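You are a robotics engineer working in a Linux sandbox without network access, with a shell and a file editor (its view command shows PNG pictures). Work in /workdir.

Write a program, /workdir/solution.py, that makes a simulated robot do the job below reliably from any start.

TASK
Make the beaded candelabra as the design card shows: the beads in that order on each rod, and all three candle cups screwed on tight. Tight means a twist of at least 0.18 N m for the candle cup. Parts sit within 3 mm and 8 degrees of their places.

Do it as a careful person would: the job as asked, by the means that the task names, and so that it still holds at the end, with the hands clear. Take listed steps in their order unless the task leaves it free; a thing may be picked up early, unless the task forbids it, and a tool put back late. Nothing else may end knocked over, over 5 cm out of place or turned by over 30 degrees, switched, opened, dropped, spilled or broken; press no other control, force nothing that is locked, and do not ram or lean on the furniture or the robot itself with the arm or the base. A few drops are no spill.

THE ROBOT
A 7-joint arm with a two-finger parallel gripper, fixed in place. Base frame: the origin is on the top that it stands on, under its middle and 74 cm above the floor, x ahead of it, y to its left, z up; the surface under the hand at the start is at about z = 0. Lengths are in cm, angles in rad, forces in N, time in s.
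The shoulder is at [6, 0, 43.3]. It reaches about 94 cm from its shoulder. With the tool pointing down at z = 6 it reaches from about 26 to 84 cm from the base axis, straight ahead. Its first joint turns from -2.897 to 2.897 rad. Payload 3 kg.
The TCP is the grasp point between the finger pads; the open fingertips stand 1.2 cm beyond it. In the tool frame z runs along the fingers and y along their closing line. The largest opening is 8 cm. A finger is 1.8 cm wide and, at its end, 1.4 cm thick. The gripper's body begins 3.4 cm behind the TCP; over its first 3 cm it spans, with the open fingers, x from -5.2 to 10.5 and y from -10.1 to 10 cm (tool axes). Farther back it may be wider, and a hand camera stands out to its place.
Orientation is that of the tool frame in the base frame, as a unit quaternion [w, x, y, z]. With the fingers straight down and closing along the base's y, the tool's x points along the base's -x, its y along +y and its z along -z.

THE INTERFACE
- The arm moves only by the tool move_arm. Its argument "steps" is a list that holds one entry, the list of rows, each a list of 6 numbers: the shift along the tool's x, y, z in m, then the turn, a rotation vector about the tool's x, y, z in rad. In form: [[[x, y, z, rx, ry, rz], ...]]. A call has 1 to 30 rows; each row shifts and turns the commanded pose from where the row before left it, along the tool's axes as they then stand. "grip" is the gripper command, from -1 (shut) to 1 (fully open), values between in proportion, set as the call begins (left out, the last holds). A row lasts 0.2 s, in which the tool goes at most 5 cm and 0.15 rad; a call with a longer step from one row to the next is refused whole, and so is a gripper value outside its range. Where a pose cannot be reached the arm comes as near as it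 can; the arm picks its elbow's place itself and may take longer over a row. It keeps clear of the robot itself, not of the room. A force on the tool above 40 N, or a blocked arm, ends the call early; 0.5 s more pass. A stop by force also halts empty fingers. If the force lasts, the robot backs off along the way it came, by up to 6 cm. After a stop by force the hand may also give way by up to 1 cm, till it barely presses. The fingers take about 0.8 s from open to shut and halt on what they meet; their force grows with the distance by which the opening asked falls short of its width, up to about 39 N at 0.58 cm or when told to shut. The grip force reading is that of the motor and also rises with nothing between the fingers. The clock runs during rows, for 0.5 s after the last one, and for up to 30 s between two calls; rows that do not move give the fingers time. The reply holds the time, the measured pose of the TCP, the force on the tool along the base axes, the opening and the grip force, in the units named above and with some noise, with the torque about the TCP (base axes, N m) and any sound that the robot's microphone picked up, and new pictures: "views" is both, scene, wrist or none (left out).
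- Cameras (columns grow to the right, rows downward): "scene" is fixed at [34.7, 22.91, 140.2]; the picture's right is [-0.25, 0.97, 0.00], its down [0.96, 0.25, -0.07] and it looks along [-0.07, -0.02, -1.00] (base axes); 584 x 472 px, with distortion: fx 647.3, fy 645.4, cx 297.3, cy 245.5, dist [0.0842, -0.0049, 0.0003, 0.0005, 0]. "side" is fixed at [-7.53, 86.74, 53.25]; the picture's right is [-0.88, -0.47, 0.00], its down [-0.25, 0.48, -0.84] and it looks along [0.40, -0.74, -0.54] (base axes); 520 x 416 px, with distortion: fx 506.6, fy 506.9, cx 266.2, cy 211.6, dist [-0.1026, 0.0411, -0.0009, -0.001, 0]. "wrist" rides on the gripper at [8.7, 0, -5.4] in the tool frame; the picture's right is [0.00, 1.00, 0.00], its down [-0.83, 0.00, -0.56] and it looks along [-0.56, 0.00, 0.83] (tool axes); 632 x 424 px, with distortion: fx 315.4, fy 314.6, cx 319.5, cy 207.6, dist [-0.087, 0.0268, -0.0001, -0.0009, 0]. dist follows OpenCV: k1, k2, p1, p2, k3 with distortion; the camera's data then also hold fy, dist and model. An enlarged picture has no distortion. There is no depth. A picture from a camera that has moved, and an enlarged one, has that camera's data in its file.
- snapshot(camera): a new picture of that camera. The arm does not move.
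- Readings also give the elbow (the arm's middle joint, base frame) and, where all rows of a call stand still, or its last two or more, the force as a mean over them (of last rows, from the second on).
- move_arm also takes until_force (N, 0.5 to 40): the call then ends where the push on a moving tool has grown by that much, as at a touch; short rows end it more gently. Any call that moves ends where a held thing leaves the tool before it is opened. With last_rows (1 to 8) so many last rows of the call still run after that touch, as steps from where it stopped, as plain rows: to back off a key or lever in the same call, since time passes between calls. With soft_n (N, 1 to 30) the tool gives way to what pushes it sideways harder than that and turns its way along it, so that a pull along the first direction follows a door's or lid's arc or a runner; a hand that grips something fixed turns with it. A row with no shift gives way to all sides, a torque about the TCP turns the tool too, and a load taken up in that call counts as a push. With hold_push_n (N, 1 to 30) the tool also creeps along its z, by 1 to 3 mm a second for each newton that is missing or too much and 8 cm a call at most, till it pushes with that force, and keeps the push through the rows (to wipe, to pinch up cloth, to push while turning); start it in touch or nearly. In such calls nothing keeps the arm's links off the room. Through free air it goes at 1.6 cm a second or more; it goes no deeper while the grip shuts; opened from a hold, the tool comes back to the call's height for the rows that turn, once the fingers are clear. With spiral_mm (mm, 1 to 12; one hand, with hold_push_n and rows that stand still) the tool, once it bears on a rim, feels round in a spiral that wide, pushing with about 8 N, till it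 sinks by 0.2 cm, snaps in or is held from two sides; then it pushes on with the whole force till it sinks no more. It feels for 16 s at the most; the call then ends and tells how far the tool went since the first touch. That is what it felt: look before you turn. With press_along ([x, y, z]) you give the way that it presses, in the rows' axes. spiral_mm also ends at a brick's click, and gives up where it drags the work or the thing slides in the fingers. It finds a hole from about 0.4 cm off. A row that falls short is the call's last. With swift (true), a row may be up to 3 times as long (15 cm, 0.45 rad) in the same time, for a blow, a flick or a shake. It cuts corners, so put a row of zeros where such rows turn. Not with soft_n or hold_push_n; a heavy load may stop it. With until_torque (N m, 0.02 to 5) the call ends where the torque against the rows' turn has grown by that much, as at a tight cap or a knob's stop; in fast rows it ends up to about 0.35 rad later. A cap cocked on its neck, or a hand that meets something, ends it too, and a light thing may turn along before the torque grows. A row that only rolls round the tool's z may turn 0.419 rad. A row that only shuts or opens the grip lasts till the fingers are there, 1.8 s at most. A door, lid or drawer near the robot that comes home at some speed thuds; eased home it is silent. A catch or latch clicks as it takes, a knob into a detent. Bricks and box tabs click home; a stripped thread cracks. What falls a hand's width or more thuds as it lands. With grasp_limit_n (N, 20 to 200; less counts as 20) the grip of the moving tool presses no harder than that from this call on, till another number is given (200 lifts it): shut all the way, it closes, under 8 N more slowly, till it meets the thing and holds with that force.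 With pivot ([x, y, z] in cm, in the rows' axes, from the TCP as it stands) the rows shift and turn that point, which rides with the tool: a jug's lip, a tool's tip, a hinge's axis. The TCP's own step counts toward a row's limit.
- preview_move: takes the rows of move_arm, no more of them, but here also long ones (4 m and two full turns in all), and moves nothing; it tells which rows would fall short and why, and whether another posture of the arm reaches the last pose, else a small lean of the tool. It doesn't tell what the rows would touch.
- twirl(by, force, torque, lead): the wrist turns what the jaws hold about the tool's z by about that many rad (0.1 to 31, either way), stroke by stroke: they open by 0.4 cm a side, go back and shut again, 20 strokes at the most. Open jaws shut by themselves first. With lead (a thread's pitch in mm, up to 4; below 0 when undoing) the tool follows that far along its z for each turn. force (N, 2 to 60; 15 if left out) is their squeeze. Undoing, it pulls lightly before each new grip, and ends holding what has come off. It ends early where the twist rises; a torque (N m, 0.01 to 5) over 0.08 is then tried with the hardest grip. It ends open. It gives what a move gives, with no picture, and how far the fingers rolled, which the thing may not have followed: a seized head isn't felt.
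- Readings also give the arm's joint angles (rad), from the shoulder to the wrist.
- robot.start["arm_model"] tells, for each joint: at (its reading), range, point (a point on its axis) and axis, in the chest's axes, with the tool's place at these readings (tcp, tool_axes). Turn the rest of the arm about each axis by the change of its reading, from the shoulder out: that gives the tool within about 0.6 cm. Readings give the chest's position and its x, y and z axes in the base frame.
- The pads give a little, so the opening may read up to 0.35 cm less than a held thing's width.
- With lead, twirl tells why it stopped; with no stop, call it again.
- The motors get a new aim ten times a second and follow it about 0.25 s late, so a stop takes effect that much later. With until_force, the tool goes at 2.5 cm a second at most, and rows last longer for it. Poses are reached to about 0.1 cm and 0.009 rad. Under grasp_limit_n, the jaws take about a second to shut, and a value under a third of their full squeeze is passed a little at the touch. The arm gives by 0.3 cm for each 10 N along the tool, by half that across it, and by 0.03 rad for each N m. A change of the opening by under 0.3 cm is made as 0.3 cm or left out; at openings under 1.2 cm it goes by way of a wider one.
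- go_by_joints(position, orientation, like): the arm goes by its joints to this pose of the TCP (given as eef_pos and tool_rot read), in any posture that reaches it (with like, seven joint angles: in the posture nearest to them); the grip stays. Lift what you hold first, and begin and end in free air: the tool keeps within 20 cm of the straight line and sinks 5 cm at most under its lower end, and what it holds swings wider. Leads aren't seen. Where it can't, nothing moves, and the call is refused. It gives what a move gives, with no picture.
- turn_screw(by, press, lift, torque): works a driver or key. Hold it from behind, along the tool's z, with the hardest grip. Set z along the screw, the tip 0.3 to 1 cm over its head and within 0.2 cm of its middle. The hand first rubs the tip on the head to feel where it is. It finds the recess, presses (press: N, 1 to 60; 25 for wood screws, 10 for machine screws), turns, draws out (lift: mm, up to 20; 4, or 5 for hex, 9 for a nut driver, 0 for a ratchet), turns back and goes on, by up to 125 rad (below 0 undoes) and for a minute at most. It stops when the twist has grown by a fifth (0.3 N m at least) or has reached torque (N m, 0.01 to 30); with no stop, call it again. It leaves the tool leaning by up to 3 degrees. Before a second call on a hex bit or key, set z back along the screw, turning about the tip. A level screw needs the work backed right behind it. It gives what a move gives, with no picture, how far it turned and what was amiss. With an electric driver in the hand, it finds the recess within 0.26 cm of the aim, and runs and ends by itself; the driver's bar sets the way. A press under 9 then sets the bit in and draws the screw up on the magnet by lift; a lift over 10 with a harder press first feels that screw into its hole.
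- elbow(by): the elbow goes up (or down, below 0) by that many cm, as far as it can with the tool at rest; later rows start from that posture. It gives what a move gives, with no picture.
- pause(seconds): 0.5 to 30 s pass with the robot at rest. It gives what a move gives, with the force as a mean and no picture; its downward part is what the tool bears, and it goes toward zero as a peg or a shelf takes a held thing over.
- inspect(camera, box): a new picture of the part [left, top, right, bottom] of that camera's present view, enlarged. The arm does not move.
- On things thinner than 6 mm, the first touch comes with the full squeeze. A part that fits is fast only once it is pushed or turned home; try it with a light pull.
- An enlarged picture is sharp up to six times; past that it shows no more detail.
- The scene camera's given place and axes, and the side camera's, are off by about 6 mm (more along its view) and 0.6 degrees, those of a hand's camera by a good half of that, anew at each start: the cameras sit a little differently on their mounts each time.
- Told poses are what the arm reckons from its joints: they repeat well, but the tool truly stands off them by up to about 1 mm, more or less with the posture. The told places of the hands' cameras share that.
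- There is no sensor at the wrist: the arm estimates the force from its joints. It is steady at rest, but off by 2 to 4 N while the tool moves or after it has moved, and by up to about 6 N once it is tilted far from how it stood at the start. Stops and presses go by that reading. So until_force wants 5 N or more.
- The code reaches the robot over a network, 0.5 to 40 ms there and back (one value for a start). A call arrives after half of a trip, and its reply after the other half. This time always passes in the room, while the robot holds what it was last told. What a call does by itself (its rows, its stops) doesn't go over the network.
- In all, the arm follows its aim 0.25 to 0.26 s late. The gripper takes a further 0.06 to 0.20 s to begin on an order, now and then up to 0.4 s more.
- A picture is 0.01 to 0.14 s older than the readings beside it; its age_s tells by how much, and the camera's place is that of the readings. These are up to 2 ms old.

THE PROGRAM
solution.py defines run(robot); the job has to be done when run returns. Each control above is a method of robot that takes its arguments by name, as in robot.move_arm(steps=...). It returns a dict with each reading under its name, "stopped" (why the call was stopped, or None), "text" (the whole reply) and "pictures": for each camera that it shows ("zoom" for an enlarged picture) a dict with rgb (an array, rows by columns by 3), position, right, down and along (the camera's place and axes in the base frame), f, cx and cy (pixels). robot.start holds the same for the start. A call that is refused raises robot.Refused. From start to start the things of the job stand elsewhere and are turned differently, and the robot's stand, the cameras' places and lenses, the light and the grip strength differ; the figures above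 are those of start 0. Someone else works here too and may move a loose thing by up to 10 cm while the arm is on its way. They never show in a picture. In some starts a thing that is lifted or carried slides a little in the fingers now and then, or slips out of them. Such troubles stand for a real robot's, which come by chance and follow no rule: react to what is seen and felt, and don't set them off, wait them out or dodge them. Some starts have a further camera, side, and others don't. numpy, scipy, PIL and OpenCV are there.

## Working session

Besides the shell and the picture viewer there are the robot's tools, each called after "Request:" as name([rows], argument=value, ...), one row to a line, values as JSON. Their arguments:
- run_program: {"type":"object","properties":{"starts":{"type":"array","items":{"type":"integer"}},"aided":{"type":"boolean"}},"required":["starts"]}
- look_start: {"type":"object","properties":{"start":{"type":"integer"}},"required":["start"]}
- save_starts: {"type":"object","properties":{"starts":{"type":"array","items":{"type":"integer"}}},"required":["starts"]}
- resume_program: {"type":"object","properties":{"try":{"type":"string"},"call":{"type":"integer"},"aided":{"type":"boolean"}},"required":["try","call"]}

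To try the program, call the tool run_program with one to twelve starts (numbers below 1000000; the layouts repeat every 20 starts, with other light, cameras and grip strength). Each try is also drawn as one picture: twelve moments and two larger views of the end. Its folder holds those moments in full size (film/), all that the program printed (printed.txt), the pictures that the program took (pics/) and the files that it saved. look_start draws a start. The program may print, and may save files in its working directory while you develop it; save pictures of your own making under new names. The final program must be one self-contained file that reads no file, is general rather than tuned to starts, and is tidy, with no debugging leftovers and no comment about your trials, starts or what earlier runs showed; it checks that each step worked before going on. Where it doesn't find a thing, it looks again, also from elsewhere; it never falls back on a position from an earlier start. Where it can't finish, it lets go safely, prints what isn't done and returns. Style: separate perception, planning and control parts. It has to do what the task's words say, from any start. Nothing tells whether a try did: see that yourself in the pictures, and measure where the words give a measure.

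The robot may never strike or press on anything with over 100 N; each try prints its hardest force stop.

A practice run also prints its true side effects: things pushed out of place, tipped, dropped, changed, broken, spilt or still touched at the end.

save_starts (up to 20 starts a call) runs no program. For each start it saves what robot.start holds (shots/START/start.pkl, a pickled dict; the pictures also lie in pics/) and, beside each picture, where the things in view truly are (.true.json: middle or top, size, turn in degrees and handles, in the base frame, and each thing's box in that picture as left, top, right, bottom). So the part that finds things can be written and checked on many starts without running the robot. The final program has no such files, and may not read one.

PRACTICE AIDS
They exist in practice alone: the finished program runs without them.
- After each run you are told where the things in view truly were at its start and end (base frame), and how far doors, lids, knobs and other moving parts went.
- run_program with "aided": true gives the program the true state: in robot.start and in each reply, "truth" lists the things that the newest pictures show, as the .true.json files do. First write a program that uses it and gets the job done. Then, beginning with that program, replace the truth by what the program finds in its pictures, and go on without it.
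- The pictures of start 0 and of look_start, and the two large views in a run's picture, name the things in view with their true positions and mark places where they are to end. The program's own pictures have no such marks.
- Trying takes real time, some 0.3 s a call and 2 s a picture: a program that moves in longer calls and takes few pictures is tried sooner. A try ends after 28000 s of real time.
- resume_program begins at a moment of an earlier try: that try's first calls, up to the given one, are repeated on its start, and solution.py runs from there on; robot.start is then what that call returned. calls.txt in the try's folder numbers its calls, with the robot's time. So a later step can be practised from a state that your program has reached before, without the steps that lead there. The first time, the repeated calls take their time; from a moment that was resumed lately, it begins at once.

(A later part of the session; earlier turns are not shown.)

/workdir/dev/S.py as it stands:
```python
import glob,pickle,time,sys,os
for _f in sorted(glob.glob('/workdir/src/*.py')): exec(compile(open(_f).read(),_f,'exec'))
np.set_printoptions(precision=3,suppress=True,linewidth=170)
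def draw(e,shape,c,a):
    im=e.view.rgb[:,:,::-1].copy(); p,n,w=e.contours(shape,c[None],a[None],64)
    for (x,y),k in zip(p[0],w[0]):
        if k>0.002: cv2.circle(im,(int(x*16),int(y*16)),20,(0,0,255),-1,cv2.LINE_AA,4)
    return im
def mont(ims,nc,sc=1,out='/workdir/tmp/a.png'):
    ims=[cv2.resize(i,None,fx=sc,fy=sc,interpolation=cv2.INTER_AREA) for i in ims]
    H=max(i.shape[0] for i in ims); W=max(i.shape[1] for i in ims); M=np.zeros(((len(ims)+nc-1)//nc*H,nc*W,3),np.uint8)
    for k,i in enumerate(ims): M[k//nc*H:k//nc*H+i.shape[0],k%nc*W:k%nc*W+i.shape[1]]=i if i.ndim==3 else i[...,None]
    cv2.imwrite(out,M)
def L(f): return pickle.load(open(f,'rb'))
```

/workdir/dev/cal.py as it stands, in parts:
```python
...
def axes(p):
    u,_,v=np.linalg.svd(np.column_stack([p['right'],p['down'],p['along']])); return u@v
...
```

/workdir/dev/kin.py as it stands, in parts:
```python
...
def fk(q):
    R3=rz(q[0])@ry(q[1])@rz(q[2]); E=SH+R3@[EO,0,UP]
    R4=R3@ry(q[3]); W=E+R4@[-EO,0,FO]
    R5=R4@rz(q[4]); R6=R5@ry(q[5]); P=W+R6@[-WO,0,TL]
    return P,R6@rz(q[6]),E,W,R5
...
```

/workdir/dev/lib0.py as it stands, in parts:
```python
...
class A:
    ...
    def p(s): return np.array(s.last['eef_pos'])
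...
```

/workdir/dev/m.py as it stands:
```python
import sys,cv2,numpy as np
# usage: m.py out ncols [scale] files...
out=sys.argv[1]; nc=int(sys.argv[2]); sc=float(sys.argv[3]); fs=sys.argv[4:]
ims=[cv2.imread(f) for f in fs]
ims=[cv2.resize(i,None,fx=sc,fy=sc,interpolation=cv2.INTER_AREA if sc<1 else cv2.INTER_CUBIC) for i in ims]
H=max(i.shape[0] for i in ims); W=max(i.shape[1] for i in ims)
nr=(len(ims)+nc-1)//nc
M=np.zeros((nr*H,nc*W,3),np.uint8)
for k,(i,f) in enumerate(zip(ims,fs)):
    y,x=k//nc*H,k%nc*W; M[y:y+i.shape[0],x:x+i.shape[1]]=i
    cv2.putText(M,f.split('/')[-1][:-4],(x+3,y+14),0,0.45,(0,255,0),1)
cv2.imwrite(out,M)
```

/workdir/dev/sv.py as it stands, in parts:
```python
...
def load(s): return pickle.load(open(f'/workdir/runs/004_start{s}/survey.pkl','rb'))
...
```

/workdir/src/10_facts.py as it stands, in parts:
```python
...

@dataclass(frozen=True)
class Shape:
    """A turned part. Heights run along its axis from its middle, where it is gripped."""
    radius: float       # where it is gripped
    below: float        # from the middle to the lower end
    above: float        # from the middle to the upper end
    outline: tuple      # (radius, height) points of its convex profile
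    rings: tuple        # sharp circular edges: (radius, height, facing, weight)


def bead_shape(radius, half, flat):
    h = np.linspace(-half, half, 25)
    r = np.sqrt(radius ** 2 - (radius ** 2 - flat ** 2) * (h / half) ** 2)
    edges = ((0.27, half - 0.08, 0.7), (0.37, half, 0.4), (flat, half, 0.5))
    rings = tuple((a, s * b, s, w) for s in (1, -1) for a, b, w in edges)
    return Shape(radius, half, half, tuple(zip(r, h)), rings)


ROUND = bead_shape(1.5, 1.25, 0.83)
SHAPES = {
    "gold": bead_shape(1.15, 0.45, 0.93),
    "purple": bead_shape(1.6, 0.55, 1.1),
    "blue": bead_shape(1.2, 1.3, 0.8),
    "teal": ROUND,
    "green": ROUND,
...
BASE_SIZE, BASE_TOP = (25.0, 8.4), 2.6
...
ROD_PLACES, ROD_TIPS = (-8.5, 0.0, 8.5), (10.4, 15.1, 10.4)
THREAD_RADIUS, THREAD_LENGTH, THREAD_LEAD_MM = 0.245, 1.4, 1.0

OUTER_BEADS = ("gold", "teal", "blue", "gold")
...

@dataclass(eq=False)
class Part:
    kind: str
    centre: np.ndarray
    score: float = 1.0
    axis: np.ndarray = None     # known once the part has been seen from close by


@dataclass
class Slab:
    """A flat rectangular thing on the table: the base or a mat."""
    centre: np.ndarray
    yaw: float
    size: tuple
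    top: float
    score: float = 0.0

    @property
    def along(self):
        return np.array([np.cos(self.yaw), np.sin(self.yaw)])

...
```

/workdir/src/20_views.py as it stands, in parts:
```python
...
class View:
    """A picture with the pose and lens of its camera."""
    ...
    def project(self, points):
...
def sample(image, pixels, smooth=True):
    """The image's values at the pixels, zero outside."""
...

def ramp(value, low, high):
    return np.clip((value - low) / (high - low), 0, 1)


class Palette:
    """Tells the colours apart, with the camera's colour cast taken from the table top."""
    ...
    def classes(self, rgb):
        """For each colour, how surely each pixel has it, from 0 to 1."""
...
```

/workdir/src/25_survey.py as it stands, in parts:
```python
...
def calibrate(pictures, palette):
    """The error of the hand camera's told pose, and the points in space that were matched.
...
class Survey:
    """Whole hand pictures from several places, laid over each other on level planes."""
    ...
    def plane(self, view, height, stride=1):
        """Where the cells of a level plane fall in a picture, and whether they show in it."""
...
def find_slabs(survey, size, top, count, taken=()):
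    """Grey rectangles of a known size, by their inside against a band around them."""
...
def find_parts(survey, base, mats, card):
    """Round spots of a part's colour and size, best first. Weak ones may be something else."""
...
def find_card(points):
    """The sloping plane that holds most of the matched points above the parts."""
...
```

```bash
cd /workdir; python3 dev/m.py tmp/a.png 3 0.75 runs/005_start4/s_over.png runs/005_start4/t_over.png runs/005_start4/b_over.png runs/005_start4/u_over.png runs/006_start4/c_over.png runs/005_start4/cup0.png; cd dev; cat > t4.py <<'E'
from S import *
ims=[]
for s in [0,2]:
    P=[v for v in L(f'../runs/004_start{s}/survey.pkl') if v['cam']=='wrist']
    pal=Palette([p['rgb'] for p in P]); m,pts=calibrate(P,pal)
    V=[View(p,m) for p in P]; sv=Survey(V,pal)
    for h in (10.,):
        st=[]
        for v in V[:13]:
            px,sh=sv.plane(v,h); im=cv2.remap(v.rgb,px,None,cv2.INTER_LINEAR).astype(np.float32); im[sh==0]=np.nan; st.append(im)
        im=np.nan_to_num(np.nanmedian(st,0)).astype(np.uint8)[:,:,::-1].copy()
        im=(255*(im/255)**.6).astype(np.uint8)
        for x in range(-10,31,5): cv2.line(im,(0,int((x+30)*4)),(620,int((x+30)*4)),(0,0,255) if x==0 else (0,255,0),1)
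        for y in range(-25,26,5): cv2.line(im,(int((y+75)*4),0),(int((y+75)*4),520),(0,0,255) if y==0 else (0,255,0),1)
        ims.append(im[60:260,180:420])
mont(ims,2,2.4,'/workdir/tmp/b.png')
E
python3 t4.py 2>&1 | tail -3
```

```text
/workdir/dev/t4.py:11: RuntimeWarning: All-NaN slice encountered
  im=np.nan_to_num(np.nanmedian(st,0)).astype(np.uint8)[:,:,::-1].copy()
```

View /workdir/tmp/a.png

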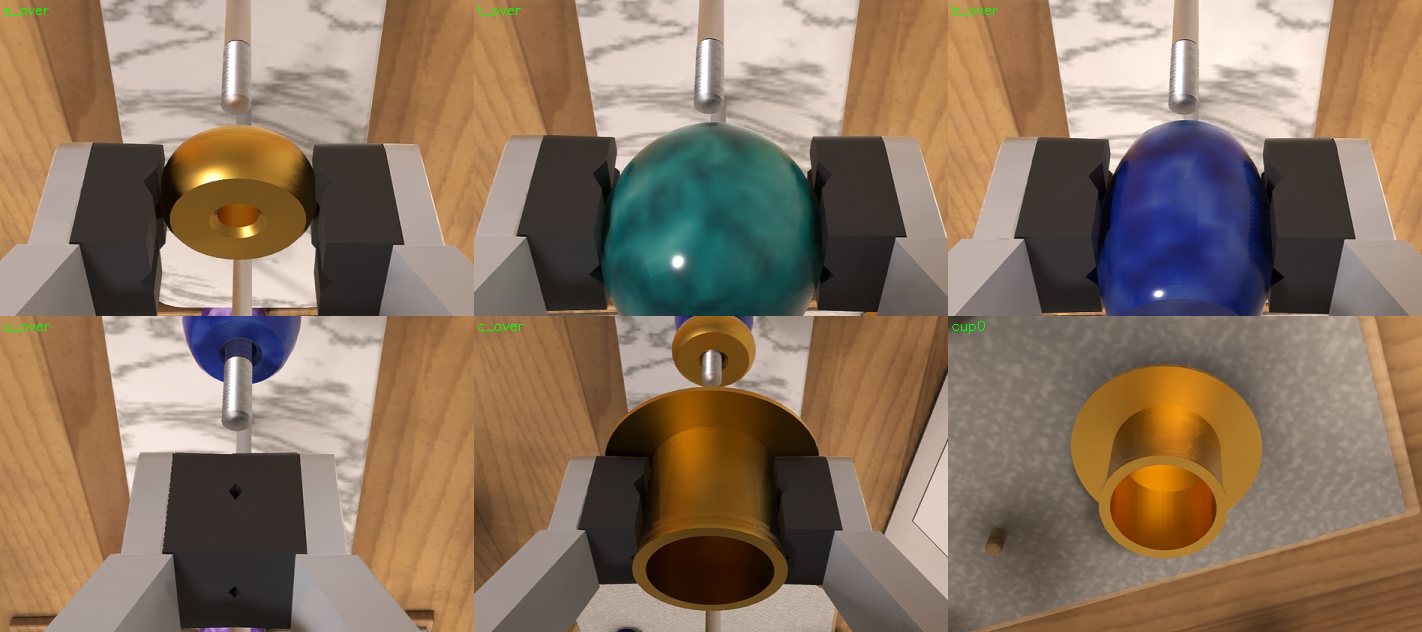

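View /workdir/tmp/b.png

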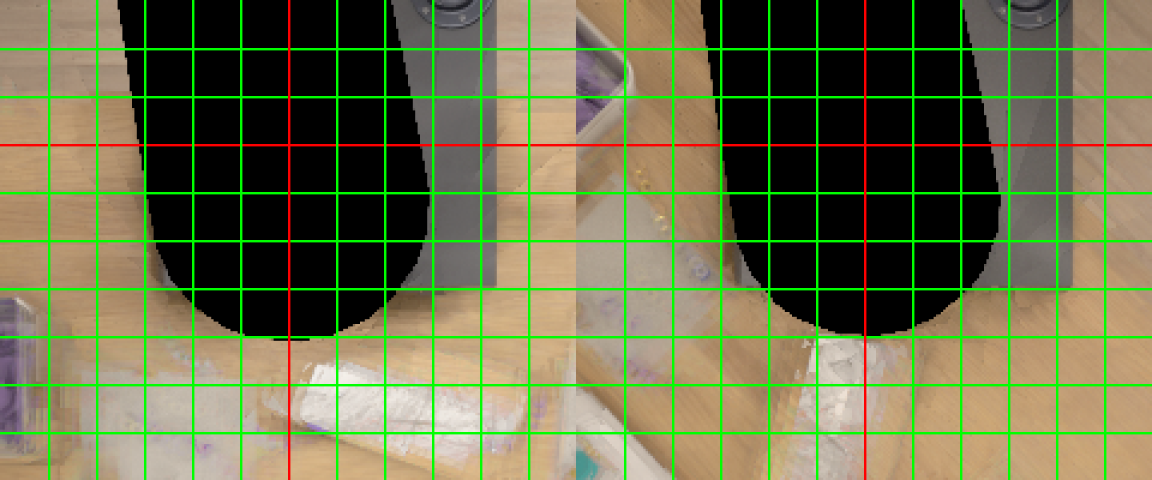

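```bash
cd /workdir; ls runs/007_start4/film runs/008_start4/ runs/005_start4/pics | head -60; python3 - <<'E'
import cv2
im=cv2.imread('/workdir/runs/005_start4/cup1.png'); print(im.shape)
E
python3 dev/m.py tmp/a.png 2 1 runs/005_start4/cup1.png runs/005_start4/end.png
```

```text
runs/005_start4/pics:
000_scene.json
000_scene.png
000_side.json
000_side.png
000_wrist.json
000_wrist.png
006_zoom.json
006_zoom.png
012_zoom.json
012_zoom.png
024_zoom.json
024_zoom.png
032_zoom.json
032_zoom.png
035_zoom.json
035_zoom.png
038_zoom.json
038_zoom.png
048_zoom.json
048_zoom.png
054_zoom.json
054_zoom.png
056_zoom.json
056_zoom.png
060_zoom.json
060_zoom.png
071_zoom.json
071_zoom.png
075_zoom.json
075_zoom.png
078_zoom.json
078_zoom.png
081_zoom.json
081_zoom.png
094_zoom.json
094_zoom.png
099_zoom.json
099_zoom.png
101_zoom.json
101_zoom.png
105_zoom.json
105_zoom.png
106_wrist.json
106_wrist.png

runs/007_start4/film:
00_78s.png
01_86s.png
02_92s.png
03_98s.png
04_104s.png
05_110s.png
06_124s.png
07_132s.png
08_182s.png
09_234s.png
10_258s.png
11_266s.png

(421, 632, 3)
```

View /workdir/tmp/a.png

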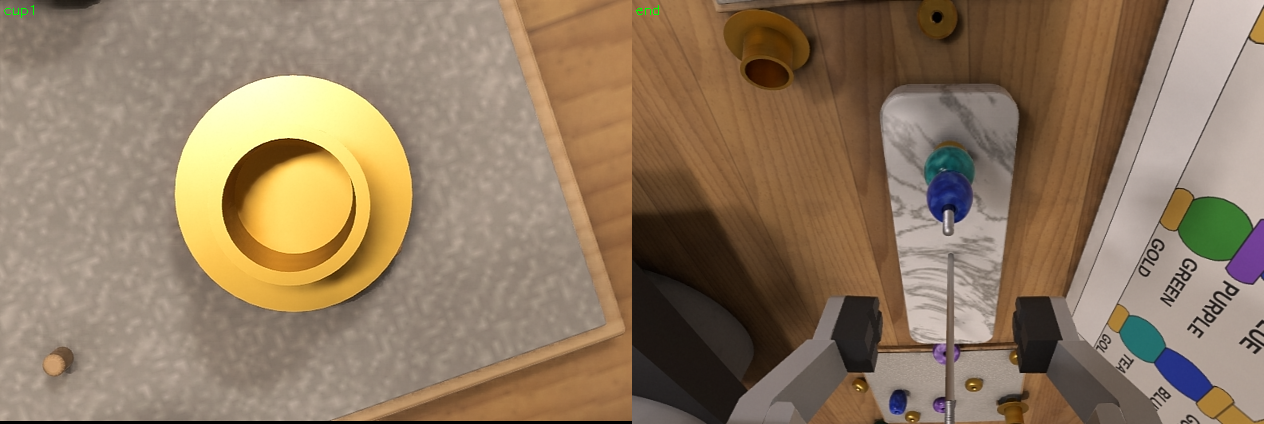

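```bash
cd /workdir/dev; cat > t5.py <<'E'
from S import *
ims=[]; W={}
for s in [0,2,4,8,13,15,17,6]:
    P=[v for v in L(f'../runs/004_start{s}/survey.pkl') if v['cam']=='wrist']
    pal=Palette([p['rgb'] for p in P]); m,pts=calibrate(P,pal)
    V=[View(p,m) for p in P]
    sv=Survey(V,pal); mats=find_slabs(sv,MAT_SIZE,MAT_TOP,2); base,=find_slabs(sv,BASE_SIZE,BASE_TOP,1,mats)
    card=find_card(pts); parts=find_parts(sv,base,mats,card)
    W[s]=dict(mount=m,pts=pts)
    for mat in mats:
        g=np.dstack(np.mgrid[-12:12:.08,-12:12:.08]); side=np.array([-mat.along[1],mat.along[0]])
        xy=mat.centre+g[...,:1]*mat.along+g[...,1:]*side; X=np.dstack([xy,np.full(xy.shape[:2],1.0)])
        def q(v):
            px=v.project(X[::30,::30]); ok=sample(sv.mask,px,False).mean()
            return -ok*3+np.linalg.norm(v.origin[:2]-mat.centre)/30
        v=min(V,key=q); ims.append(cv2.remap(v.rgb,v.project(X).astype(np.float32),None,cv2.INTER_CUBIC)[:,:,::-1])
pickle.dump(W,open('cal.pkl','wb'))
mont(ims,6,.85)
E
python3 t5.py
```

```text
(no output)
```

View /workdir/tmp/a.png

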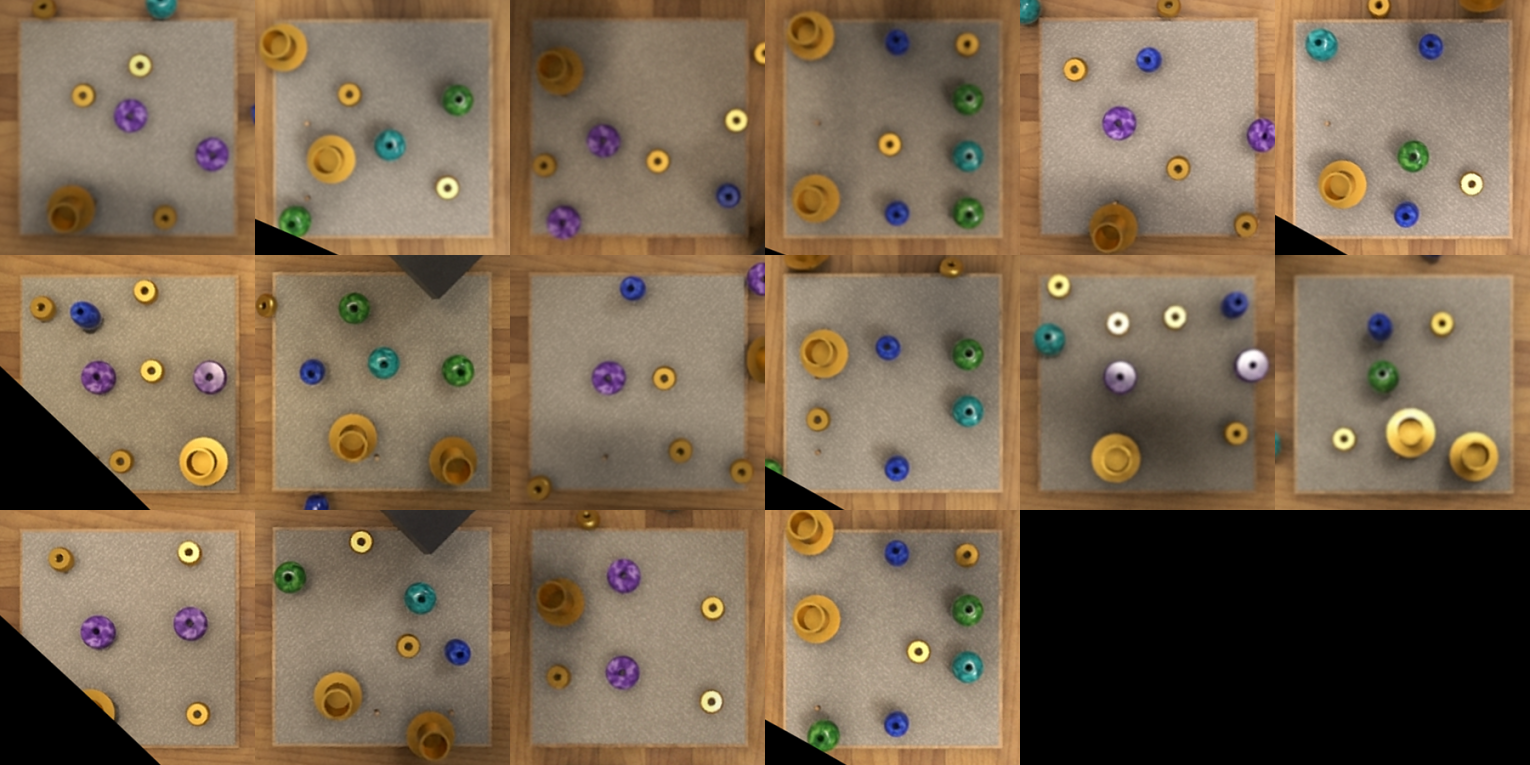

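```bash
cd /workdir; sed -n '/^def ring_pose/,$p' runs/004_start0/solution.py; grep -h -i "fall short\|meet the" runs/00[23]*/printed.txt | cut -c1-420 | head -8; grep -n "twirl\|@@\|##" runs/007_start4/printed.txt | cut -c1-520 | head; sed -n '/^def run/,$p' runs/007_start4/solution.py
```

```text
def ring_pose(az,r,z,look,outer):
    yaw=az+(np.pi if outer else 0)
    R=rz(yaw)@ry(np.radians(34-look))@np.diag([-1.,1,-1])
    cam=np.array([6+r*np.cos(az),r*np.sin(az),z])
    return cam-R@np.array([8.7,0,-5.4]),R
def joints(a,p,R):
    Q=ik(p,R,360); q=Q[np.argmin(np.abs(Q[:,2])+np.abs(Q[:,4]))]
    a.last=a.r.go_by_joints(position=[float(x) for x in p],orientation=[float(x) for x in R2q(R)],like=[float(x) for x in q])
    a.last=a.r.move_arm(steps=[[[0]*6]*2])
def run(robot):
    a=A(robot); V=[]
    def shot(cam='wrist'):
        r=robot.snapshot(camera=cam); d=dict(r['pictures'][cam]); d.update(cam=cam,eef_pos=a.last['eef_pos'],tool_rot=a.last['tool_rot'],q=a.last['joint angles']); V.append(d)
    for az in range(-80,101,15):
        joints(a,*ring_pose(np.radians(az),22,42,20,False)); shot()
    shot('scene')
    for az in range(100,-81,-20):
        joints(a,*ring_pose(np.radians(az),48,42,15,True)); shot()
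    shot('scene')
    pickle.dump(V,open('survey.pkl','wb'))
out of reach, approached as far as the arm can: row 5 (row 5: the arm would meet the robot's body; short by 0.8 cm and 0.017 rad)
PREV [26, 5, 18] {'stopped': None, 'text': "would fall short: row 1 (row 1: the arm would meet the robot's body; short by 9.1 cm and 0.14 rad; another posture of the arm reaches the last pose)", 'would fall short': "row 1 (row 1: the arm would meet the robot's body; short by 9.1 cm and 0.14 rad; another posture of the arm reaches the last pose)", 'pictures': {}} 0.14
PREV [24, -3, 1] {'stopped': None, 'text': "would fall short: row 1 (row 1: the arm would meet the robot's body; short by 3.9 cm and 0.052 rad; no clear posture reaches the last pose from here; it does with the tool turned by [0.0, 0.262, 0.0] rad about the base axes)", 'would fall short': "row 1 (row 1: the arm would meet the robot's body; short by 3.9 cm and 0.052 rad; no clear posture reaches the last pose from he
PREV [24, -3, 1] {'stopped': None, 'text': "would fall short: row 1 (row 1: the arm would meet the robot's body; short by 5.4 cm and 0.14 rad; no clear posture reaches the last pose from here; it does with the tool turned by [-0.175, 0.192, 0.0] rad about the base axes)", 'would fall short': "row 1 (row 1: the arm would meet the robot's body; short by 5.4 cm and 0.14 rad; no clear posture reaches the last pose from h
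2:## down [35.97, 21.47, 12.48] F [0.6, 0.9, -3.4] M [-0.04, 0.24, 0.16] gap 2.49 21.2 stopped in row 21: the force on the tool changed by as much as was asked; the commanded pose now lies on the row's line, as far along as the tool got ["stopped in row 21: the force on the tool changed by as much as was asked; the commanded pose now lies on the row's line, as far along as the tool got"]
3:## twirl [35.97, 21.55, 12.27] F [0.8, 1.3, 1.8] M [-0.06, 0.17, 0.11] gap 3.87 0.1 None ['mean force: [0.74, 1.33, 1.79]', 'fingers rolled: 12.008', 'strokes: 5']
5:## twirl [35.99, 21.51, 12.11] F [1.3, 0.5, 0.1] M [-0.05, 0.11, 0.06] gap 3.84 0.1 None ['mean force: [1.18, 0.51, 0.08]', 'fingers rolled: 12.008', 'strokes: 5']
7:## twirl [35.96, 21.52, 12.09] F [0.2, 0.1, -0.3] M [0.05, 0.1, 0.03] gap 3.87 0.1 the twist at the wrist rose to the torque asked for ['mean force: [-0.01, 0.08, -0.24]', 'fingers rolled: 1.1', 'strokes: 3', 'stopped: the twist at the wrist rose to the torque asked for']
def run(robot):
    a=A(robot); settle(a); rod=np.array([36.05,21.56,10.4]); R=down(np.radians(-93))
    zoomat(a,'c_side0',rod+[0,0,2],32,'side')
    a.go(rod+[0,0,1.5],R,step=0.1,until_force=6); show(a,'down'); zoomat(a,'c_down',a.p-[0,0,1.5],95); zoomat(a,'c_side1',rod+[0,0,2],32,'side')
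    for i in range(3):
        a.last=robot.twirl(by=12,force=15,torque=0.25,lead=1.0); show(a,'twirl'); print(a.last['clock'],a.last['joint angles']); zoomat(a,'c_tw%d'%i,rod+[0,0,2],32,'side')
    settle(a,1,grip=0.5); a.go(a.p+[0,0,12]); 
    for k,yaw in enumerate([-62,28,118,208]):
        joints(a,[12,55,24],down(np.radians(yaw+41))); settle(a); zoomat(a,'hand%d'%k,a.p+[0,0,12],185,'side')
```

```bash
cd /workdir; python3 - <<'E'
import pickle,numpy as np
np.set_printoptions(precision=3,suppress=True)
for n in ['s_hand','cup0']:
    p=pickle.load(open(f'runs/005_start4/{n}.pkl','rb')); print({k:(v.shape if k=='rgb' else v) for k,v in p.items()})
import sys; sys.path.insert(0,'dev'); from kin import *
for q in ([-0.264,0.312,0.983,2.67,2.389,-0.387,-2.135],[0.024,-0.71,1.049,3.032,0.942,0.766,0.436]):
    P,R,E,W,_=fk(q); print(P,E,W,np.hypot(W[0]-6,W[1]))
E
grep -h "PREV\|^go\|short" runs/00[23]*/printed.txt | cut -c1-260 | head -40
```

```text
{'position': array([21.65, 39.33, 24.58]), 'right': array([-0.784,  0.62 , -0.   ]), 'down': array([0.513, 0.65 , 0.561]), 'along': array([ 0.348,  0.44 , -0.828]), 'f': 905.4, 'cx': 329.5, 'cy': -123.5, 'age_s': 0.098, 'rgb': (421, 632, 3), 'eef_pos': [26.95, 46.08, 19.1], 'tool_rot': [-0.001, -0.436, 0.9, 0.0], 'gap': 2.19, 'truth': None}
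{'position': array([30.85, 49.6 , 15.78]), 'right': array([ 0.347,  0.938, -0.   ]), 'down': array([ 0.776, -0.287,  0.562]), 'along': array([ 0.527, -0.195, -0.827]), 'f': 936.1, 'cx': 323.6, 'cy': 212.4, 'age_s': 0.103, 'rgb': (421, 632, 3), 'eef_pos': [38.9, 46.59, 10.31], 'tool_rot': [0.0, 0.176, 0.984, 0.0], 'gap': 8.01, 'truth': None}
[29.049 13.247 18.02 ] [21.359  2.96  71.95 ] [30.349 21.904 38.74 ] 32.751238946736926
[25.832 19.546 25.022] [-11.646   6.731  69.925] [17.067 18.173 45.691] 21.277783596821966
go [30. 35. 30.] -> [29.98, 34.97, 29.98] rot err [ 0.     0.002 -0.002] None [-0.1, -1.0, -0.5] [1.072, -0.152, -0.105, 2.627, -0.024, 0.667, 0.984] 1.3
go [33.5 38.  13.2] -> [33.63, 38.01, 13.27] rot err [ 0.002  0.002 -0.002] None [-0.3, -0.2, 0.9] [1.012, 0.415, -0.054, 2.463, 0.086, 0.267, 0.878] 2.6
go [33.63 38.01 28.27] -> [33.47, 37.92, 28.26] rot err [-0.002 -0.002 -0.   ] None [0.1, -0.9, -1.0] [1.031, 0.007, -0.087, 2.496, 0.0, 0.639, 0.942] 4.1
go [23.99 14.93 24.35] -> [25.79, 19.55, 25.04] rot err [ 0.0013 -0.0043 -0.0588] None [0.2, 0.3, -0.8] [0.024, -0.71, 1.049, 3.032, 0.942, 0.766, 0.436] 7.5
out of reach, approached as far as the arm can: row 5 (row 5: the arm would meet the robot's body; short by 0.8 cm and 0.017 rad)
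go [36. 38. 25.] -> [35.94, 38.03, 25.02] rot err [ 0.     0.    -0.002] None [-0.4, -0.9, -0.7] [1.021, 0.122, -0.115, 2.454, 0.026, 0.567, 0.883] 2.3
go [36. 38. 15.] -> [36.04, 38.01, 14.99] rot err [ 0.     0.    -0.002] None [0.5, -0.5, 0.0] [1.019, 0.389, -0.099, 2.428, 0.12, 0.328, 0.813] 7.0
go [25. 45. 15.] -> [25.06, 45.02, 14.99] rot err [-0.001  -0.0039  0.0124] None [0.6, -0.2, -0.2] [1.377, 0.403, -0.175, 2.41, 0.195, 0.339, 1.532] 14.2
go [25. 45. 15.] -> [25.01, 45.02, 14.97] rot err [-0.0017 -0.001  -0.0118] None [-0.4, -0.2, -0.2] [1.0, 0.4, 0.145, 2.414, -0.164, 0.337, 0.197] 17.2
go [38. 20. 25.] -> [37.95, 19.99, 25.02] rot err [-0.0058 -0.0015 -0.003 ] None [0.2, 1.7, 0.6] [0.606, -0.145, -0.051, 2.8, -0.003, 0.483, 0.056] 20.3
PREV [30, 10, 18] {'stopped': None, 'text': 'every row is in reach', 'every row is in reach': '', 'pictures': {}} 0.34
PREV [26, 5, 18] {'stopped': None, 'text': "would fall short: row 1 (row 1: the arm would meet the robot's body; short by 9.1 cm and 0.14 rad; another posture of the arm reaches the last pose)", 'would fall short': "row 1 (row 1: the arm would meet the robot's
PREV [24, -3, 1] {'stopped': None, 'text': "would fall short: row 1 (row 1: the arm would meet the robot's body; short by 3.9 cm and 0.052 rad; no clear posture reaches the last pose from here; it does with the tool turned by [0.0, 0.262, 0.0] rad about the ba
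PREV [24, -3, 1] {'stopped': None, 'text': "would fall short: row 1 (row 1: the arm would meet the robot's body; short by 5.4 cm and 0.14 rad; no clear posture reaches the last pose from here; it does with the tool turned by [-0.175, 0.192, 0.0] rad about the 
PREV [40, 0, 10] {'stopped': None, 'text': 'every row is in reach', 'every row is in reach': '', 'pictures': {}} 0.08
```

```bash
cd /workdir; cat > src/00_head.py <<'E'
"""Builds the beaded candelabra: threads the beads on the three rods and screws the cups on.

Lengths are in cm and angles in rad, in the base frame unless a name says otherwise.
The file has four parts: the facts of the job, perception, planning and control.
"""
from dataclasses import dataclass, field
from functools import lru_cache

import cv2
import numpy as np
from scipy.optimize import least_squares
from scipy.spatial.transform import Rotation

UP = np.array([0.0, 0.0, 1.0])


def unit(v):
    v = np.asarray(v, float)
    return v / np.maximum(np.linalg.norm(v, axis=-1, keepdims=True), 1e-9)


def turn(vector):
    return Rotation.from_rotvec(vector).as_matrix()


def turn_onto(a, b):
    """The smallest rotation that takes direction a to direction b."""
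    return turn(unit(np.cross(a, b)) * angle_between(a, b))


def angle_between(a, b):
    return np.arccos(np.clip(np.sum(unit(a) * unit(b), -1), -1, 1))


def turn_between(axes, others):
    """The angle of the rotation from one frame to another."""
    return np.arccos(np.clip((np.sum(axes * others, (-1, -2)) - 1) / 2, -1, 1))


def across(axis):
    """Two unit vectors at right angles to the axis and to each other."""
    first = unit(np.cross(axis, [0.377, 0.924, 0.061]))
    return first, np.cross(axis, first)


def spread_directions(count):
    """Unit vectors spread evenly over the sphere, the upper half first."""
    i = np.arange(count)
    z = 1 - 2 * i / (count - 1)
    r = np.sqrt(1 - z * z)
    return np.column_stack([r * np.cos(2.39996 * i), r * np.sin(2.39996 * i), z])


def ramp(value, low, high):
    return np.clip((value - low) / (high - low), 0, 1)


@dataclass
class Pose:
    """A place of the tool; the columns of `axes` are its x, y and z."""
    position: np.ndarray
    axes: np.ndarray

    def to_base(self, local):
        return self.position + np.asarray(local) @ self.axes.T

    def to_tool(self, points):
        return (points - self.position) @ self.axes

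    def moved(self, shift):
        return Pose(self.position + shift, self.axes)

    def raised_to(self, height):
        return self.moved(UP * max(height - self.position[2], 0))

    def turned(self, local_vector):
        return Pose(self.position, self.axes @ turn(local_vector))


E
python3 - <<'E'
import re
s=open('/workdir/src/20_views.py').read()
s=s.replace('''def ramp(value, low, high):
    return np.clip((value - low) / (high - low), 0, 1)


''','')
open('/workdir/src/20_views.py','w').write(s)
s=open('/workdir/src/10_facts.py').read()
s=s.replace('''    rings: tuple        # sharp circular edges: (radius, height, facing, weight)
''','''    rings: tuple        # sharp circular edges: (radius, height, facing, weight)

    @property
    def widest(self):
        return max(r for r, _ in self.outline)

    def depth(self, upness):
        """How far it reaches below its middle when its axis has this upward part."""
        upness = np.asarray(upness)[..., None]
        radii, heights = np.array(self.outline + ((0.7, -self.below),)).T
        return np.max(radii * np.sqrt(np.maximum(1 - upness ** 2, 0)) - heights * upness, -1)
''')
s=s.replace("THREAD_RADIUS, THREAD_LENGTH, THREAD_LEAD_MM = 0.245, 1.4, 1.0","ROD_RADIUS, THREAD_RADIUS, THREAD_LENGTH, THREAD_LEAD_MM = 0.225, 0.245, 1.4, 1.0")
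s=s.replace('''@dataclass
class Slab:''','''@dataclass(eq=False)
class Rod:
    name: str
    design: tuple
    tip: np.ndarray
    beads: int = 0              # how many of its beads are on it
    has_cup: bool = False
    tight: bool = False

    def seat(self, count):
        """The point of the rod's axis on top of so many beads."""
        return np.append(self.tip[:2], BASE_TOP + sum(2 * SHAPES[kind].above for kind in self.design[:count]))

    @property
    def bare(self):
        return self.tip[2] - self.seat(self.beads)[2]


@dataclass
class Slab:''')
open('/workdir/src/10_facts.py','w').write(s)
E
cat > src/30_fit.py <<'E'
class Evidence:
    """The edges in one enlarged picture and, for a part, where its colour is."""

    def __init__(self, view, near, colour=None):
        self.view = view
        self.scale = view.focal[0] / view.depth(near)
        log = cv2.GaussianBlur(np.log(view.rgb.astype(np.float32) + 6), (0, 0), 1.3)
        dx, dy = (cv2.Sobel(log, -1, *order) / 8 for order in ((1, 0), (0, 1)))
        a, b = np.sum(dx * dx - dy * dy, -1), np.sum(2 * dx * dy, -1)
        energy = np.hypot(a, b) + 1e-12
        strength, way = np.sqrt(energy), np.arctan2(b, a) / 2
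        grid = np.dstack(np.meshgrid(np.arange(a.shape[1]), np.arange(a.shape[0])))
        step = np.dstack([np.cos(way), np.sin(way)])
        crest = (strength >= sample(strength, grid + step)) & (strength > sample(strength, grid - step))
        weight = crest * energy / (energy + (3 * np.median(strength) + 0.003) ** 2)
        self.edges = np.dstack([weight * a / energy, weight * b / energy]).astype(np.float32)
        self.colour = np.zeros(a.shape, np.float32) if colour is None else colour.astype(np.float32)
        self.levels = {}

    def level(self, blur):
        """Edge directions and colour, smoothed over `blur` cm."""
        if blur not in self.levels:
            sigma = max(blur * self.scale, 1.0)
            edges = cv2.GaussianBlur(self.edges, (0, 0), sigma) * sigma * 2.4
            edges /= np.maximum(np.linalg.norm(edges, axis=-1, keepdims=True), 1)
            self.levels[blur] = edges, cv2.GaussianBlur(self.colour, (0, 0), sigma)
        return self.levels[blur]

    def lines(self, points, tangents):
        """Short lines in space as pixels with normals."""
        pixels = self.view.project(points)
        along = unit(self.view.project(points + 0.01 * tangents) - pixels)
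        return pixels.astype(np.float32), np.stack([along[..., 1], -along[..., 0]], -1).astype(np.float32)

    def part_contours(self, shape, centres, axes, count=64):
        """Pixels, normals and weights of a part's outline and rings, and the outline's length."""
        eye = self.view.origin - centres
        reach = np.linalg.norm(eye, axis=-1, keepdims=True)
        sight, axis = (eye / reach)[:, None], axes[:, None]
        phase = (np.arange(count) + 0.5) * 2 * np.pi / count
        cos, sin = np.cos(phase)[:, None], np.sin(phase)[:, None]
        first = unit(np.cross(self.view.axes[:, 1], sight))
        outward = cos * first + sin * np.cross(sight, first)
        normal = unit(outward + sight * shape.radius / reach[:, None])
        lean = np.sum(normal * axis, -1, keepdims=True)
        profile = np.array(shape.outline)
        table = np.linspace(-1, 1, 201)
        touch = profile[np.argmax(np.sqrt(1 - table ** 2)[:, None] * profile[:, 0]
                                  + table[:, None] * profile[:, 1], 1)]
        touch = touch[np.rint(lean[..., 0] * 100 + 100).astype(int)]
        points = [centres[:, None] + touch[..., :1] * unit(normal - lean * axis) + touch[..., 1:] * axis]
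        tangents = [np.cross(sight, outward)]
        weights = [np.full(lean.shape[:2], 1.0 / count)]
        first, second = across(axis)
        radial = cos[::2] * first + sin[::2] * second
        for radius, height, facing, weight in shape.rings:
            middle = centres[:, None] + height * axis
            seen = facing * np.sum(unit(self.view.origin - middle) * axis, -1)
            points.append(middle + radius * radial)
            tangents.append(np.cross(axis, radial))
            weights.append(np.repeat(ramp(seen, 0.1, 0.3) * weight * 2 / count, radial.shape[1], 1))
        pixels, normals = self.lines(np.concatenate(points, 1), np.concatenate(tangents, 1))
        normals[:, :count] *= np.sign(np.sum(
            normals[:, :count] * (pixels[:, :count] - pixels[:, :count].mean(1, keepdims=True)), -1))[..., None]
        return pixels, normals, np.concatenate(weights, 1), count

    def rod_contours(self, tips, bare):
        """The same for the end of a rod: its dome, its sides and the lower edge of its thread."""
        sight = unit(self.view.origin - tips[0])
        side = unit(np.cross(UP, sight))
        arc = np.linspace(0.15, np.pi - 0.15, 16)[:, None]
        drops = np.linspace(THREAD_RADIUS, min(bare, 2.4), 14)[:, None]
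        widths = np.where(drops < THREAD_LENGTH, THREAD_RADIUS, ROD_RADIUS)
        pieces = [(s * widths * side - drops * UP, UP + 0 * drops, 0.3) for s in (1, -1)]
        for bulge, drop, weight in ((np.cross(sight, side), THREAD_RADIUS, 0.5),
                                    (np.cross(side, UP), THREAD_LENGTH, 0.25 * (bare > THREAD_LENGTH + 0.2))):
            pieces.append((THREAD_RADIUS * (np.cos(arc) * side + np.sin(arc) * bulge) - drop * UP,
                           np.cos(arc) * bulge - np.sin(arc) * side, weight))
        points, tangents = (np.concatenate([piece[i] for piece in pieces]) for i in (0, 1))
        weights = np.concatenate([np.full(len(p), weight / len(p)) for p, _, weight in pieces])
        return *self.lines(tips[:, None] + points, tangents), weights / weights.sum(), 0

    def match(self, pixels, normals, weights, outline, blur):
        """How well contours lie on edges, and how well the outline encloses the colour."""
        edges, colour = self.level(blur)
        nx, ny = normals[..., 0], normals[..., 1]
        found = sample(edges, pixels)
        score = np.sum(weights * (found[..., 0] * (nx * nx - ny * ny) + found[..., 1] * 2 * nx * ny - 0.15), -1)
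        if outline:
            rim, step = pixels[..., :outline, :], normals[..., :outline, :] * np.float32((0.05 + blur) * self.scale)
            score += 0.6 * np.mean(sample(colour, rim - step) - sample(colour, rim + step), -1)
        return score

    def search(self, contours, guess, span, blur):
        """For each set of contours its best match over sideways shifts, and the shifted place."""
        steps = np.arange(-span, span + 0.01, 1.25 * blur)
        shifts = np.dstack(np.meshgrid(steps, steps)).reshape(-1, 2)
        scores = np.array([self.match(contours[0] + np.float32(s * self.scale), *contours[1:], blur) for s in shifts])
        return scores.max(0), guess + shifts[scores.argmax(0)] @ self.view.axes[:, :2].T


def climb(score, start, spread, stages):
    """Improves a guess by ever closer random trials. Returns it with its score."""
    rng = np.random.default_rng(0)
    for blur, rounds in stages:
        for size in np.geomspace(1.0, 0.3, rounds) * blur:
            trials = start + rng.normal(0, size, (90, len(spread))) @ spread
            trials[0] = start
            scores = score(trials, blur)
            start = trials[np.argsort(-scores)[:6]].mean(0)
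    return start, scores.max()


def refine_part(shape, evidence, pose, stages):
    """Improves a part's middle and axis, given as six numbers, on one picture."""
    def score(trials, blur):
        return evidence.match(*evidence.part_contours(shape, trials[:, :3], unit(trials[:, 3:])), blur)

    sight, spread = unit(evidence.view.origin - pose[:3]), np.eye(6)
    spread[:3, :3] = 0.6 * np.eye(3) + 1.3 * np.outer(sight, sight)
    return climb(score, np.append(pose[:3], unit(pose[3:])), spread, stages)


def triangulate(sightings, height=None, depth_error=0.015):
    """The point that suits pairs of camera place and seen point, and a known height."""
    normal, target = np.zeros((3, 3)), np.zeros(3)
    if height is not None:
        normal, target = np.outer(UP, UP) / 0.06 ** 2, UP * height / 0.06 ** 2
    for origin, point in sightings:
        along = np.outer(unit(point - origin), unit(point - origin))
        weight = ((np.eye(3) - along) / 0.002 ** 2 + along / depth_error ** 2) / np.sum((point - origin) ** 2)
        normal, target = normal + weight, target + weight @ point
    return np.linalg.solve(normal, target)


def axis_gap(kind, a, b):
    """The angle between two axes; a bead is the same either way up."""
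    angle = angle_between(a, b)
    return angle if kind == "cup" else np.minimum(angle, np.pi - angle)


@dataclass
class Fit:
    """A part as the pictures show it."""
    sightings: list
    axis: np.ndarray
    score: float
    rival: float        # the score of the best other axis

    @property
    def centre(self):
        return triangulate(self.sightings)


def fit_part(kind, evidence, guess, axes, span):
    """Finds a part near a guess, with its axis near one of those given."""
    shape, found = SHAPES[kind], []
    scores, places = zip(*(e.search(e.part_contours(shape, np.tile(guess, (len(axes), 1)), axes, 32), guess, span, 0.08)
                           for e in evidence))
    scores = np.mean(scores, 0)
    while len(found) < 4 and scores.max() > -1:
        best = np.argmax(scores)
        poses, matches = zip(*(refine_part(shape, e, np.append(p[best], axes[best]), ((0.08, 4), (0.035, 4)))
                               for e, p in zip(evidence, places)))
        axis = unit(np.sum(poses, 0)[3:])
        found.append((np.mean(matches) - max(angle_between(p[3:], axis) for p in poses), axis, poses))
        scores[axis_gap(kind, axes, axes[best]) < 0.35] = -1
    score, axis, poses = max(found, key=lambda f: f[0])
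    rival = max([f[0] for f in found if axis_gap(kind, f[1], axis) > 0.3], default=0.0)
    poses = [refine_part(shape, e, p, ((0.035, 3), (0.015, 6)))[0] for e, p in zip(evidence, poses)]
    axis = unit(sum(unit(p[3:]) * e.scale for e, p in zip(evidence, poses)))
    return Fit([(e.view.origin, p[:3]) for e, p in zip(evidence, poses)], axis, score, rival)


def fit_rod(evidence, rod, span):
    """A sighting of a rod's tip near where it is thought to be, with its score."""
    def score(tips, blur):
        return evidence.match(*evidence.rod_contours(tips, rod.bare), blur)

    _, places = evidence.search(evidence.rod_contours(rod.tip[None], rod.bare), rod.tip, span, 0.035)
    tip, match = climb(score, places[0], evidence.view.axes[:, :2].T, ((0.035, 2), (0.015, 4)))
    return (evidence.view.origin, tip), match


E
cat > dev/t1.py <<'E'
from S import *
x=L('cal.pkl')[4]['mount']; R='../runs/005_start4/'
pal=Palette([v['rgb'] for v in L('../runs/004_start4/survey.pkl') if v['cam']=='wrist'])
ims=[]
for names,kind,dz in [(['cup0','cup1'],'cup',0),(['s_hand'],'gold',.85),(['s_over'],'gold',.85),(['t_hand'],'teal',.05),(['b_hand'],'blue',0)]:
    P=[L(R+n+'.pkl') for n in names]; g=np.array([39.2,46.5,3.1]) if kind=='cup' else np.array(P[0]['eef_pos'])-[0,0,dz]
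    t=time.time(); E=[Evidence(View(p,x),g,pal.classes(p['rgb'])[kind]) for p in P]
    ax=spread_directions(500); f=fit_part(kind,E,g,ax[:250],0.5)
    print(names,f.centre-g,[s[1]-g for s in f.sightings],f.axis,round(f.score,2),round(f.rival,2),round(time.time()-t,1))
for n,b in [('s_over',0),('t_over',1),('b_over',2),('u_over',3),('../006_start4/c_over',4)]:
    p=L(R+n+'.pkl'); rod=Rod('',OUTER_BEADS,np.array([36.05,21.56,10.4]),b); e=Evidence(View(p,x),rod.tip); t=time.time()
    s,m=fit_rod(e,rod,.6); print(n,triangulate([s],10.4,1.),m,time.time()-t); ims.append(draw(e,e.rod_contours(s[1][None],rod.bare))[:250,200:450])
mont(ims,5,1.2)
E
python3 - <<'E'
s=open('/workdir/dev/S.py').read()
a=s.index('def draw'); b=s.index('def mont')
s=s[:a]+'''def draw(e,con):
    im=e.view.rgb[:,:,::-1].copy(); p,n,w,_=con
    for (x,y),k in zip(p[0],np.atleast_2d(w)[0]):
        if k>0.002: cv2.circle(im,(int(x*16),int(y*16)),16,(0,0,255),-1,cv2.LINE_AA,4)
    return im
'''+s[b:]
open('/workdir/dev/S.py','w').write(s)
E
cd dev; python3 t1.py
```

```text
['cup0', 'cup1'] [-0.253 -0.337  0.139] [array([-0.17 , -0.38 ,  0.015]), array([-0.255, -0.332,  0.076])] [-0.003  0.004  1.   ] 3.12 0.74 0.6
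['s_hand'] [0.061 0.082 0.089] [array([0.061, 0.082, 0.089])] [-0.015  0.004  1.   ] 2.27 1.47 0.4
['s_over'] [ 0.084 -0.039  0.082] [array([ 0.084, -0.039,  0.082])] [0.001 0.011 1.   ] 2.26 1.55 0.3
['t_hand'] [0.176 0.055 0.041] [array([0.176, 0.055, 0.041])] [0.005 0.009 1.   ] 1.78 1.39 0.4
['b_hand'] [ 0.082  0.041 -0.067] [array([ 0.082,  0.041, -0.067])] [ 0.01  -0.012  1.   ] 1.85 1.03 0.4
s_over [36.078 21.44  10.4  ] 0.4010978960209076 0.036127328872680664
t_over [36.063 21.414 10.4  ] 0.4052720522192049 0.05111122131347656
b_over [36.085 21.436 10.4  ] 0.4227558589072116 0.05140805244445801
u_over [36.068 21.464 10.4  ] 0.4299502745862558 0.050702810287475586
../006_start4/c_over [36.066 21.457 10.4  ] 0.4910606967599748 0.047226905822753906
```

View /workdir/tmp/a.png

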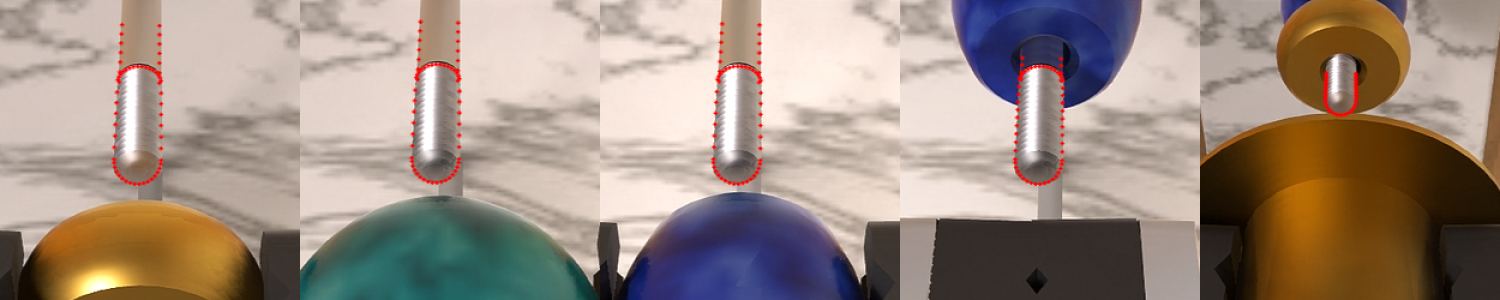

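```bash
cd /workdir/dev; cat > t6.py <<'E'
import S
from S import *
x=L('cal.pkl')[4]['mount']; R='../runs/005_start4/'
D=[]
for n,b in [('s_over',0),('t_over',1),('b_over',2),('u_over',3),('../006_start4/c_over',4)]:
    p=L(R+n+'.pkl'); rod=Rod('',OUTER_BEADS,np.array([36.05,21.56,10.4]),b); D.append((Evidence(View(p,x),rod.tip),rod))
def ev(): return np.array([fit_rod(e,r,.3)[1] for e,r in D])
for k,vals in [('THREAD_RADIUS',[.2,.21,.22,.23,.24]),('ROD_RADIUS',[.19,.2,.21,.22,.23]),('THREAD_LENGTH',[1.3,1.35,1.4,1.45,1.5,1.55])]:
    best=[]
    for v in vals: setattr(S,k,v); s=ev(); print(k,v,s); best.append(s.mean())
    setattr(S,k,vals[int(np.argmax(best))])
ims=[]
for e,rod in D:
    s,m=fit_rod(e,rod,.6); print(triangulate([s],10.4,1.)); u=e.view.project(s[1]).astype(int); ims.append(draw(e,e.rod_contours(s[1][None],rod.bare))[max(u[1]-120,0):u[1]+20,u[0]-40:u[0]+40])
mont(ims,5,3)
E
python3 t6.py
```

```text
THREAD_RADIUS 0.2 [0.289 0.232 0.234 0.234 0.431]
THREAD_RADIUS 0.21 [0.293 0.284 0.305 0.298 0.507]
THREAD_RADIUS 0.22 [0.348 0.362 0.352 0.319 0.497]
THREAD_RADIUS 0.23 [0.366 0.379 0.355 0.325 0.414]
THREAD_RADIUS 0.24 [0.382 0.377 0.388 0.369 0.426]
ROD_RADIUS 0.19 [0.288 0.281 0.294 0.325 0.426]
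ROD_RADIUS 0.2 [0.315 0.297 0.307 0.328 0.426]
ROD_RADIUS 0.21 [0.344 0.327 0.333 0.339 0.426]
ROD_RADIUS 0.22 [0.37  0.357 0.363 0.357 0.426]
ROD_RADIUS 0.23 [0.401 0.402 0.411 0.379 0.426]
THREAD_LENGTH 1.3 [0.338 0.344 0.357 0.299 0.426]
THREAD_LENGTH 1.35 [0.337 0.352 0.361 0.31  0.426]
THREAD_LENGTH 1.4 [0.401 0.402 0.411 0.379 0.426]
THREAD_LENGTH 1.45 [0.424 0.441 0.465 0.452 0.426]
THREAD_LENGTH 1.5 [0.415 0.437 0.461 0.386 0.426]
THREAD_LENGTH 1.55 [0.354 0.374 0.403 0.353 0.426]
[36.077 21.435 10.4  ]
[36.062 21.408 10.4  ]
[36.082 21.43  10.4  ]
[36.064 21.448 10.4  ]
[36.079 21.46  10.4  ]
```

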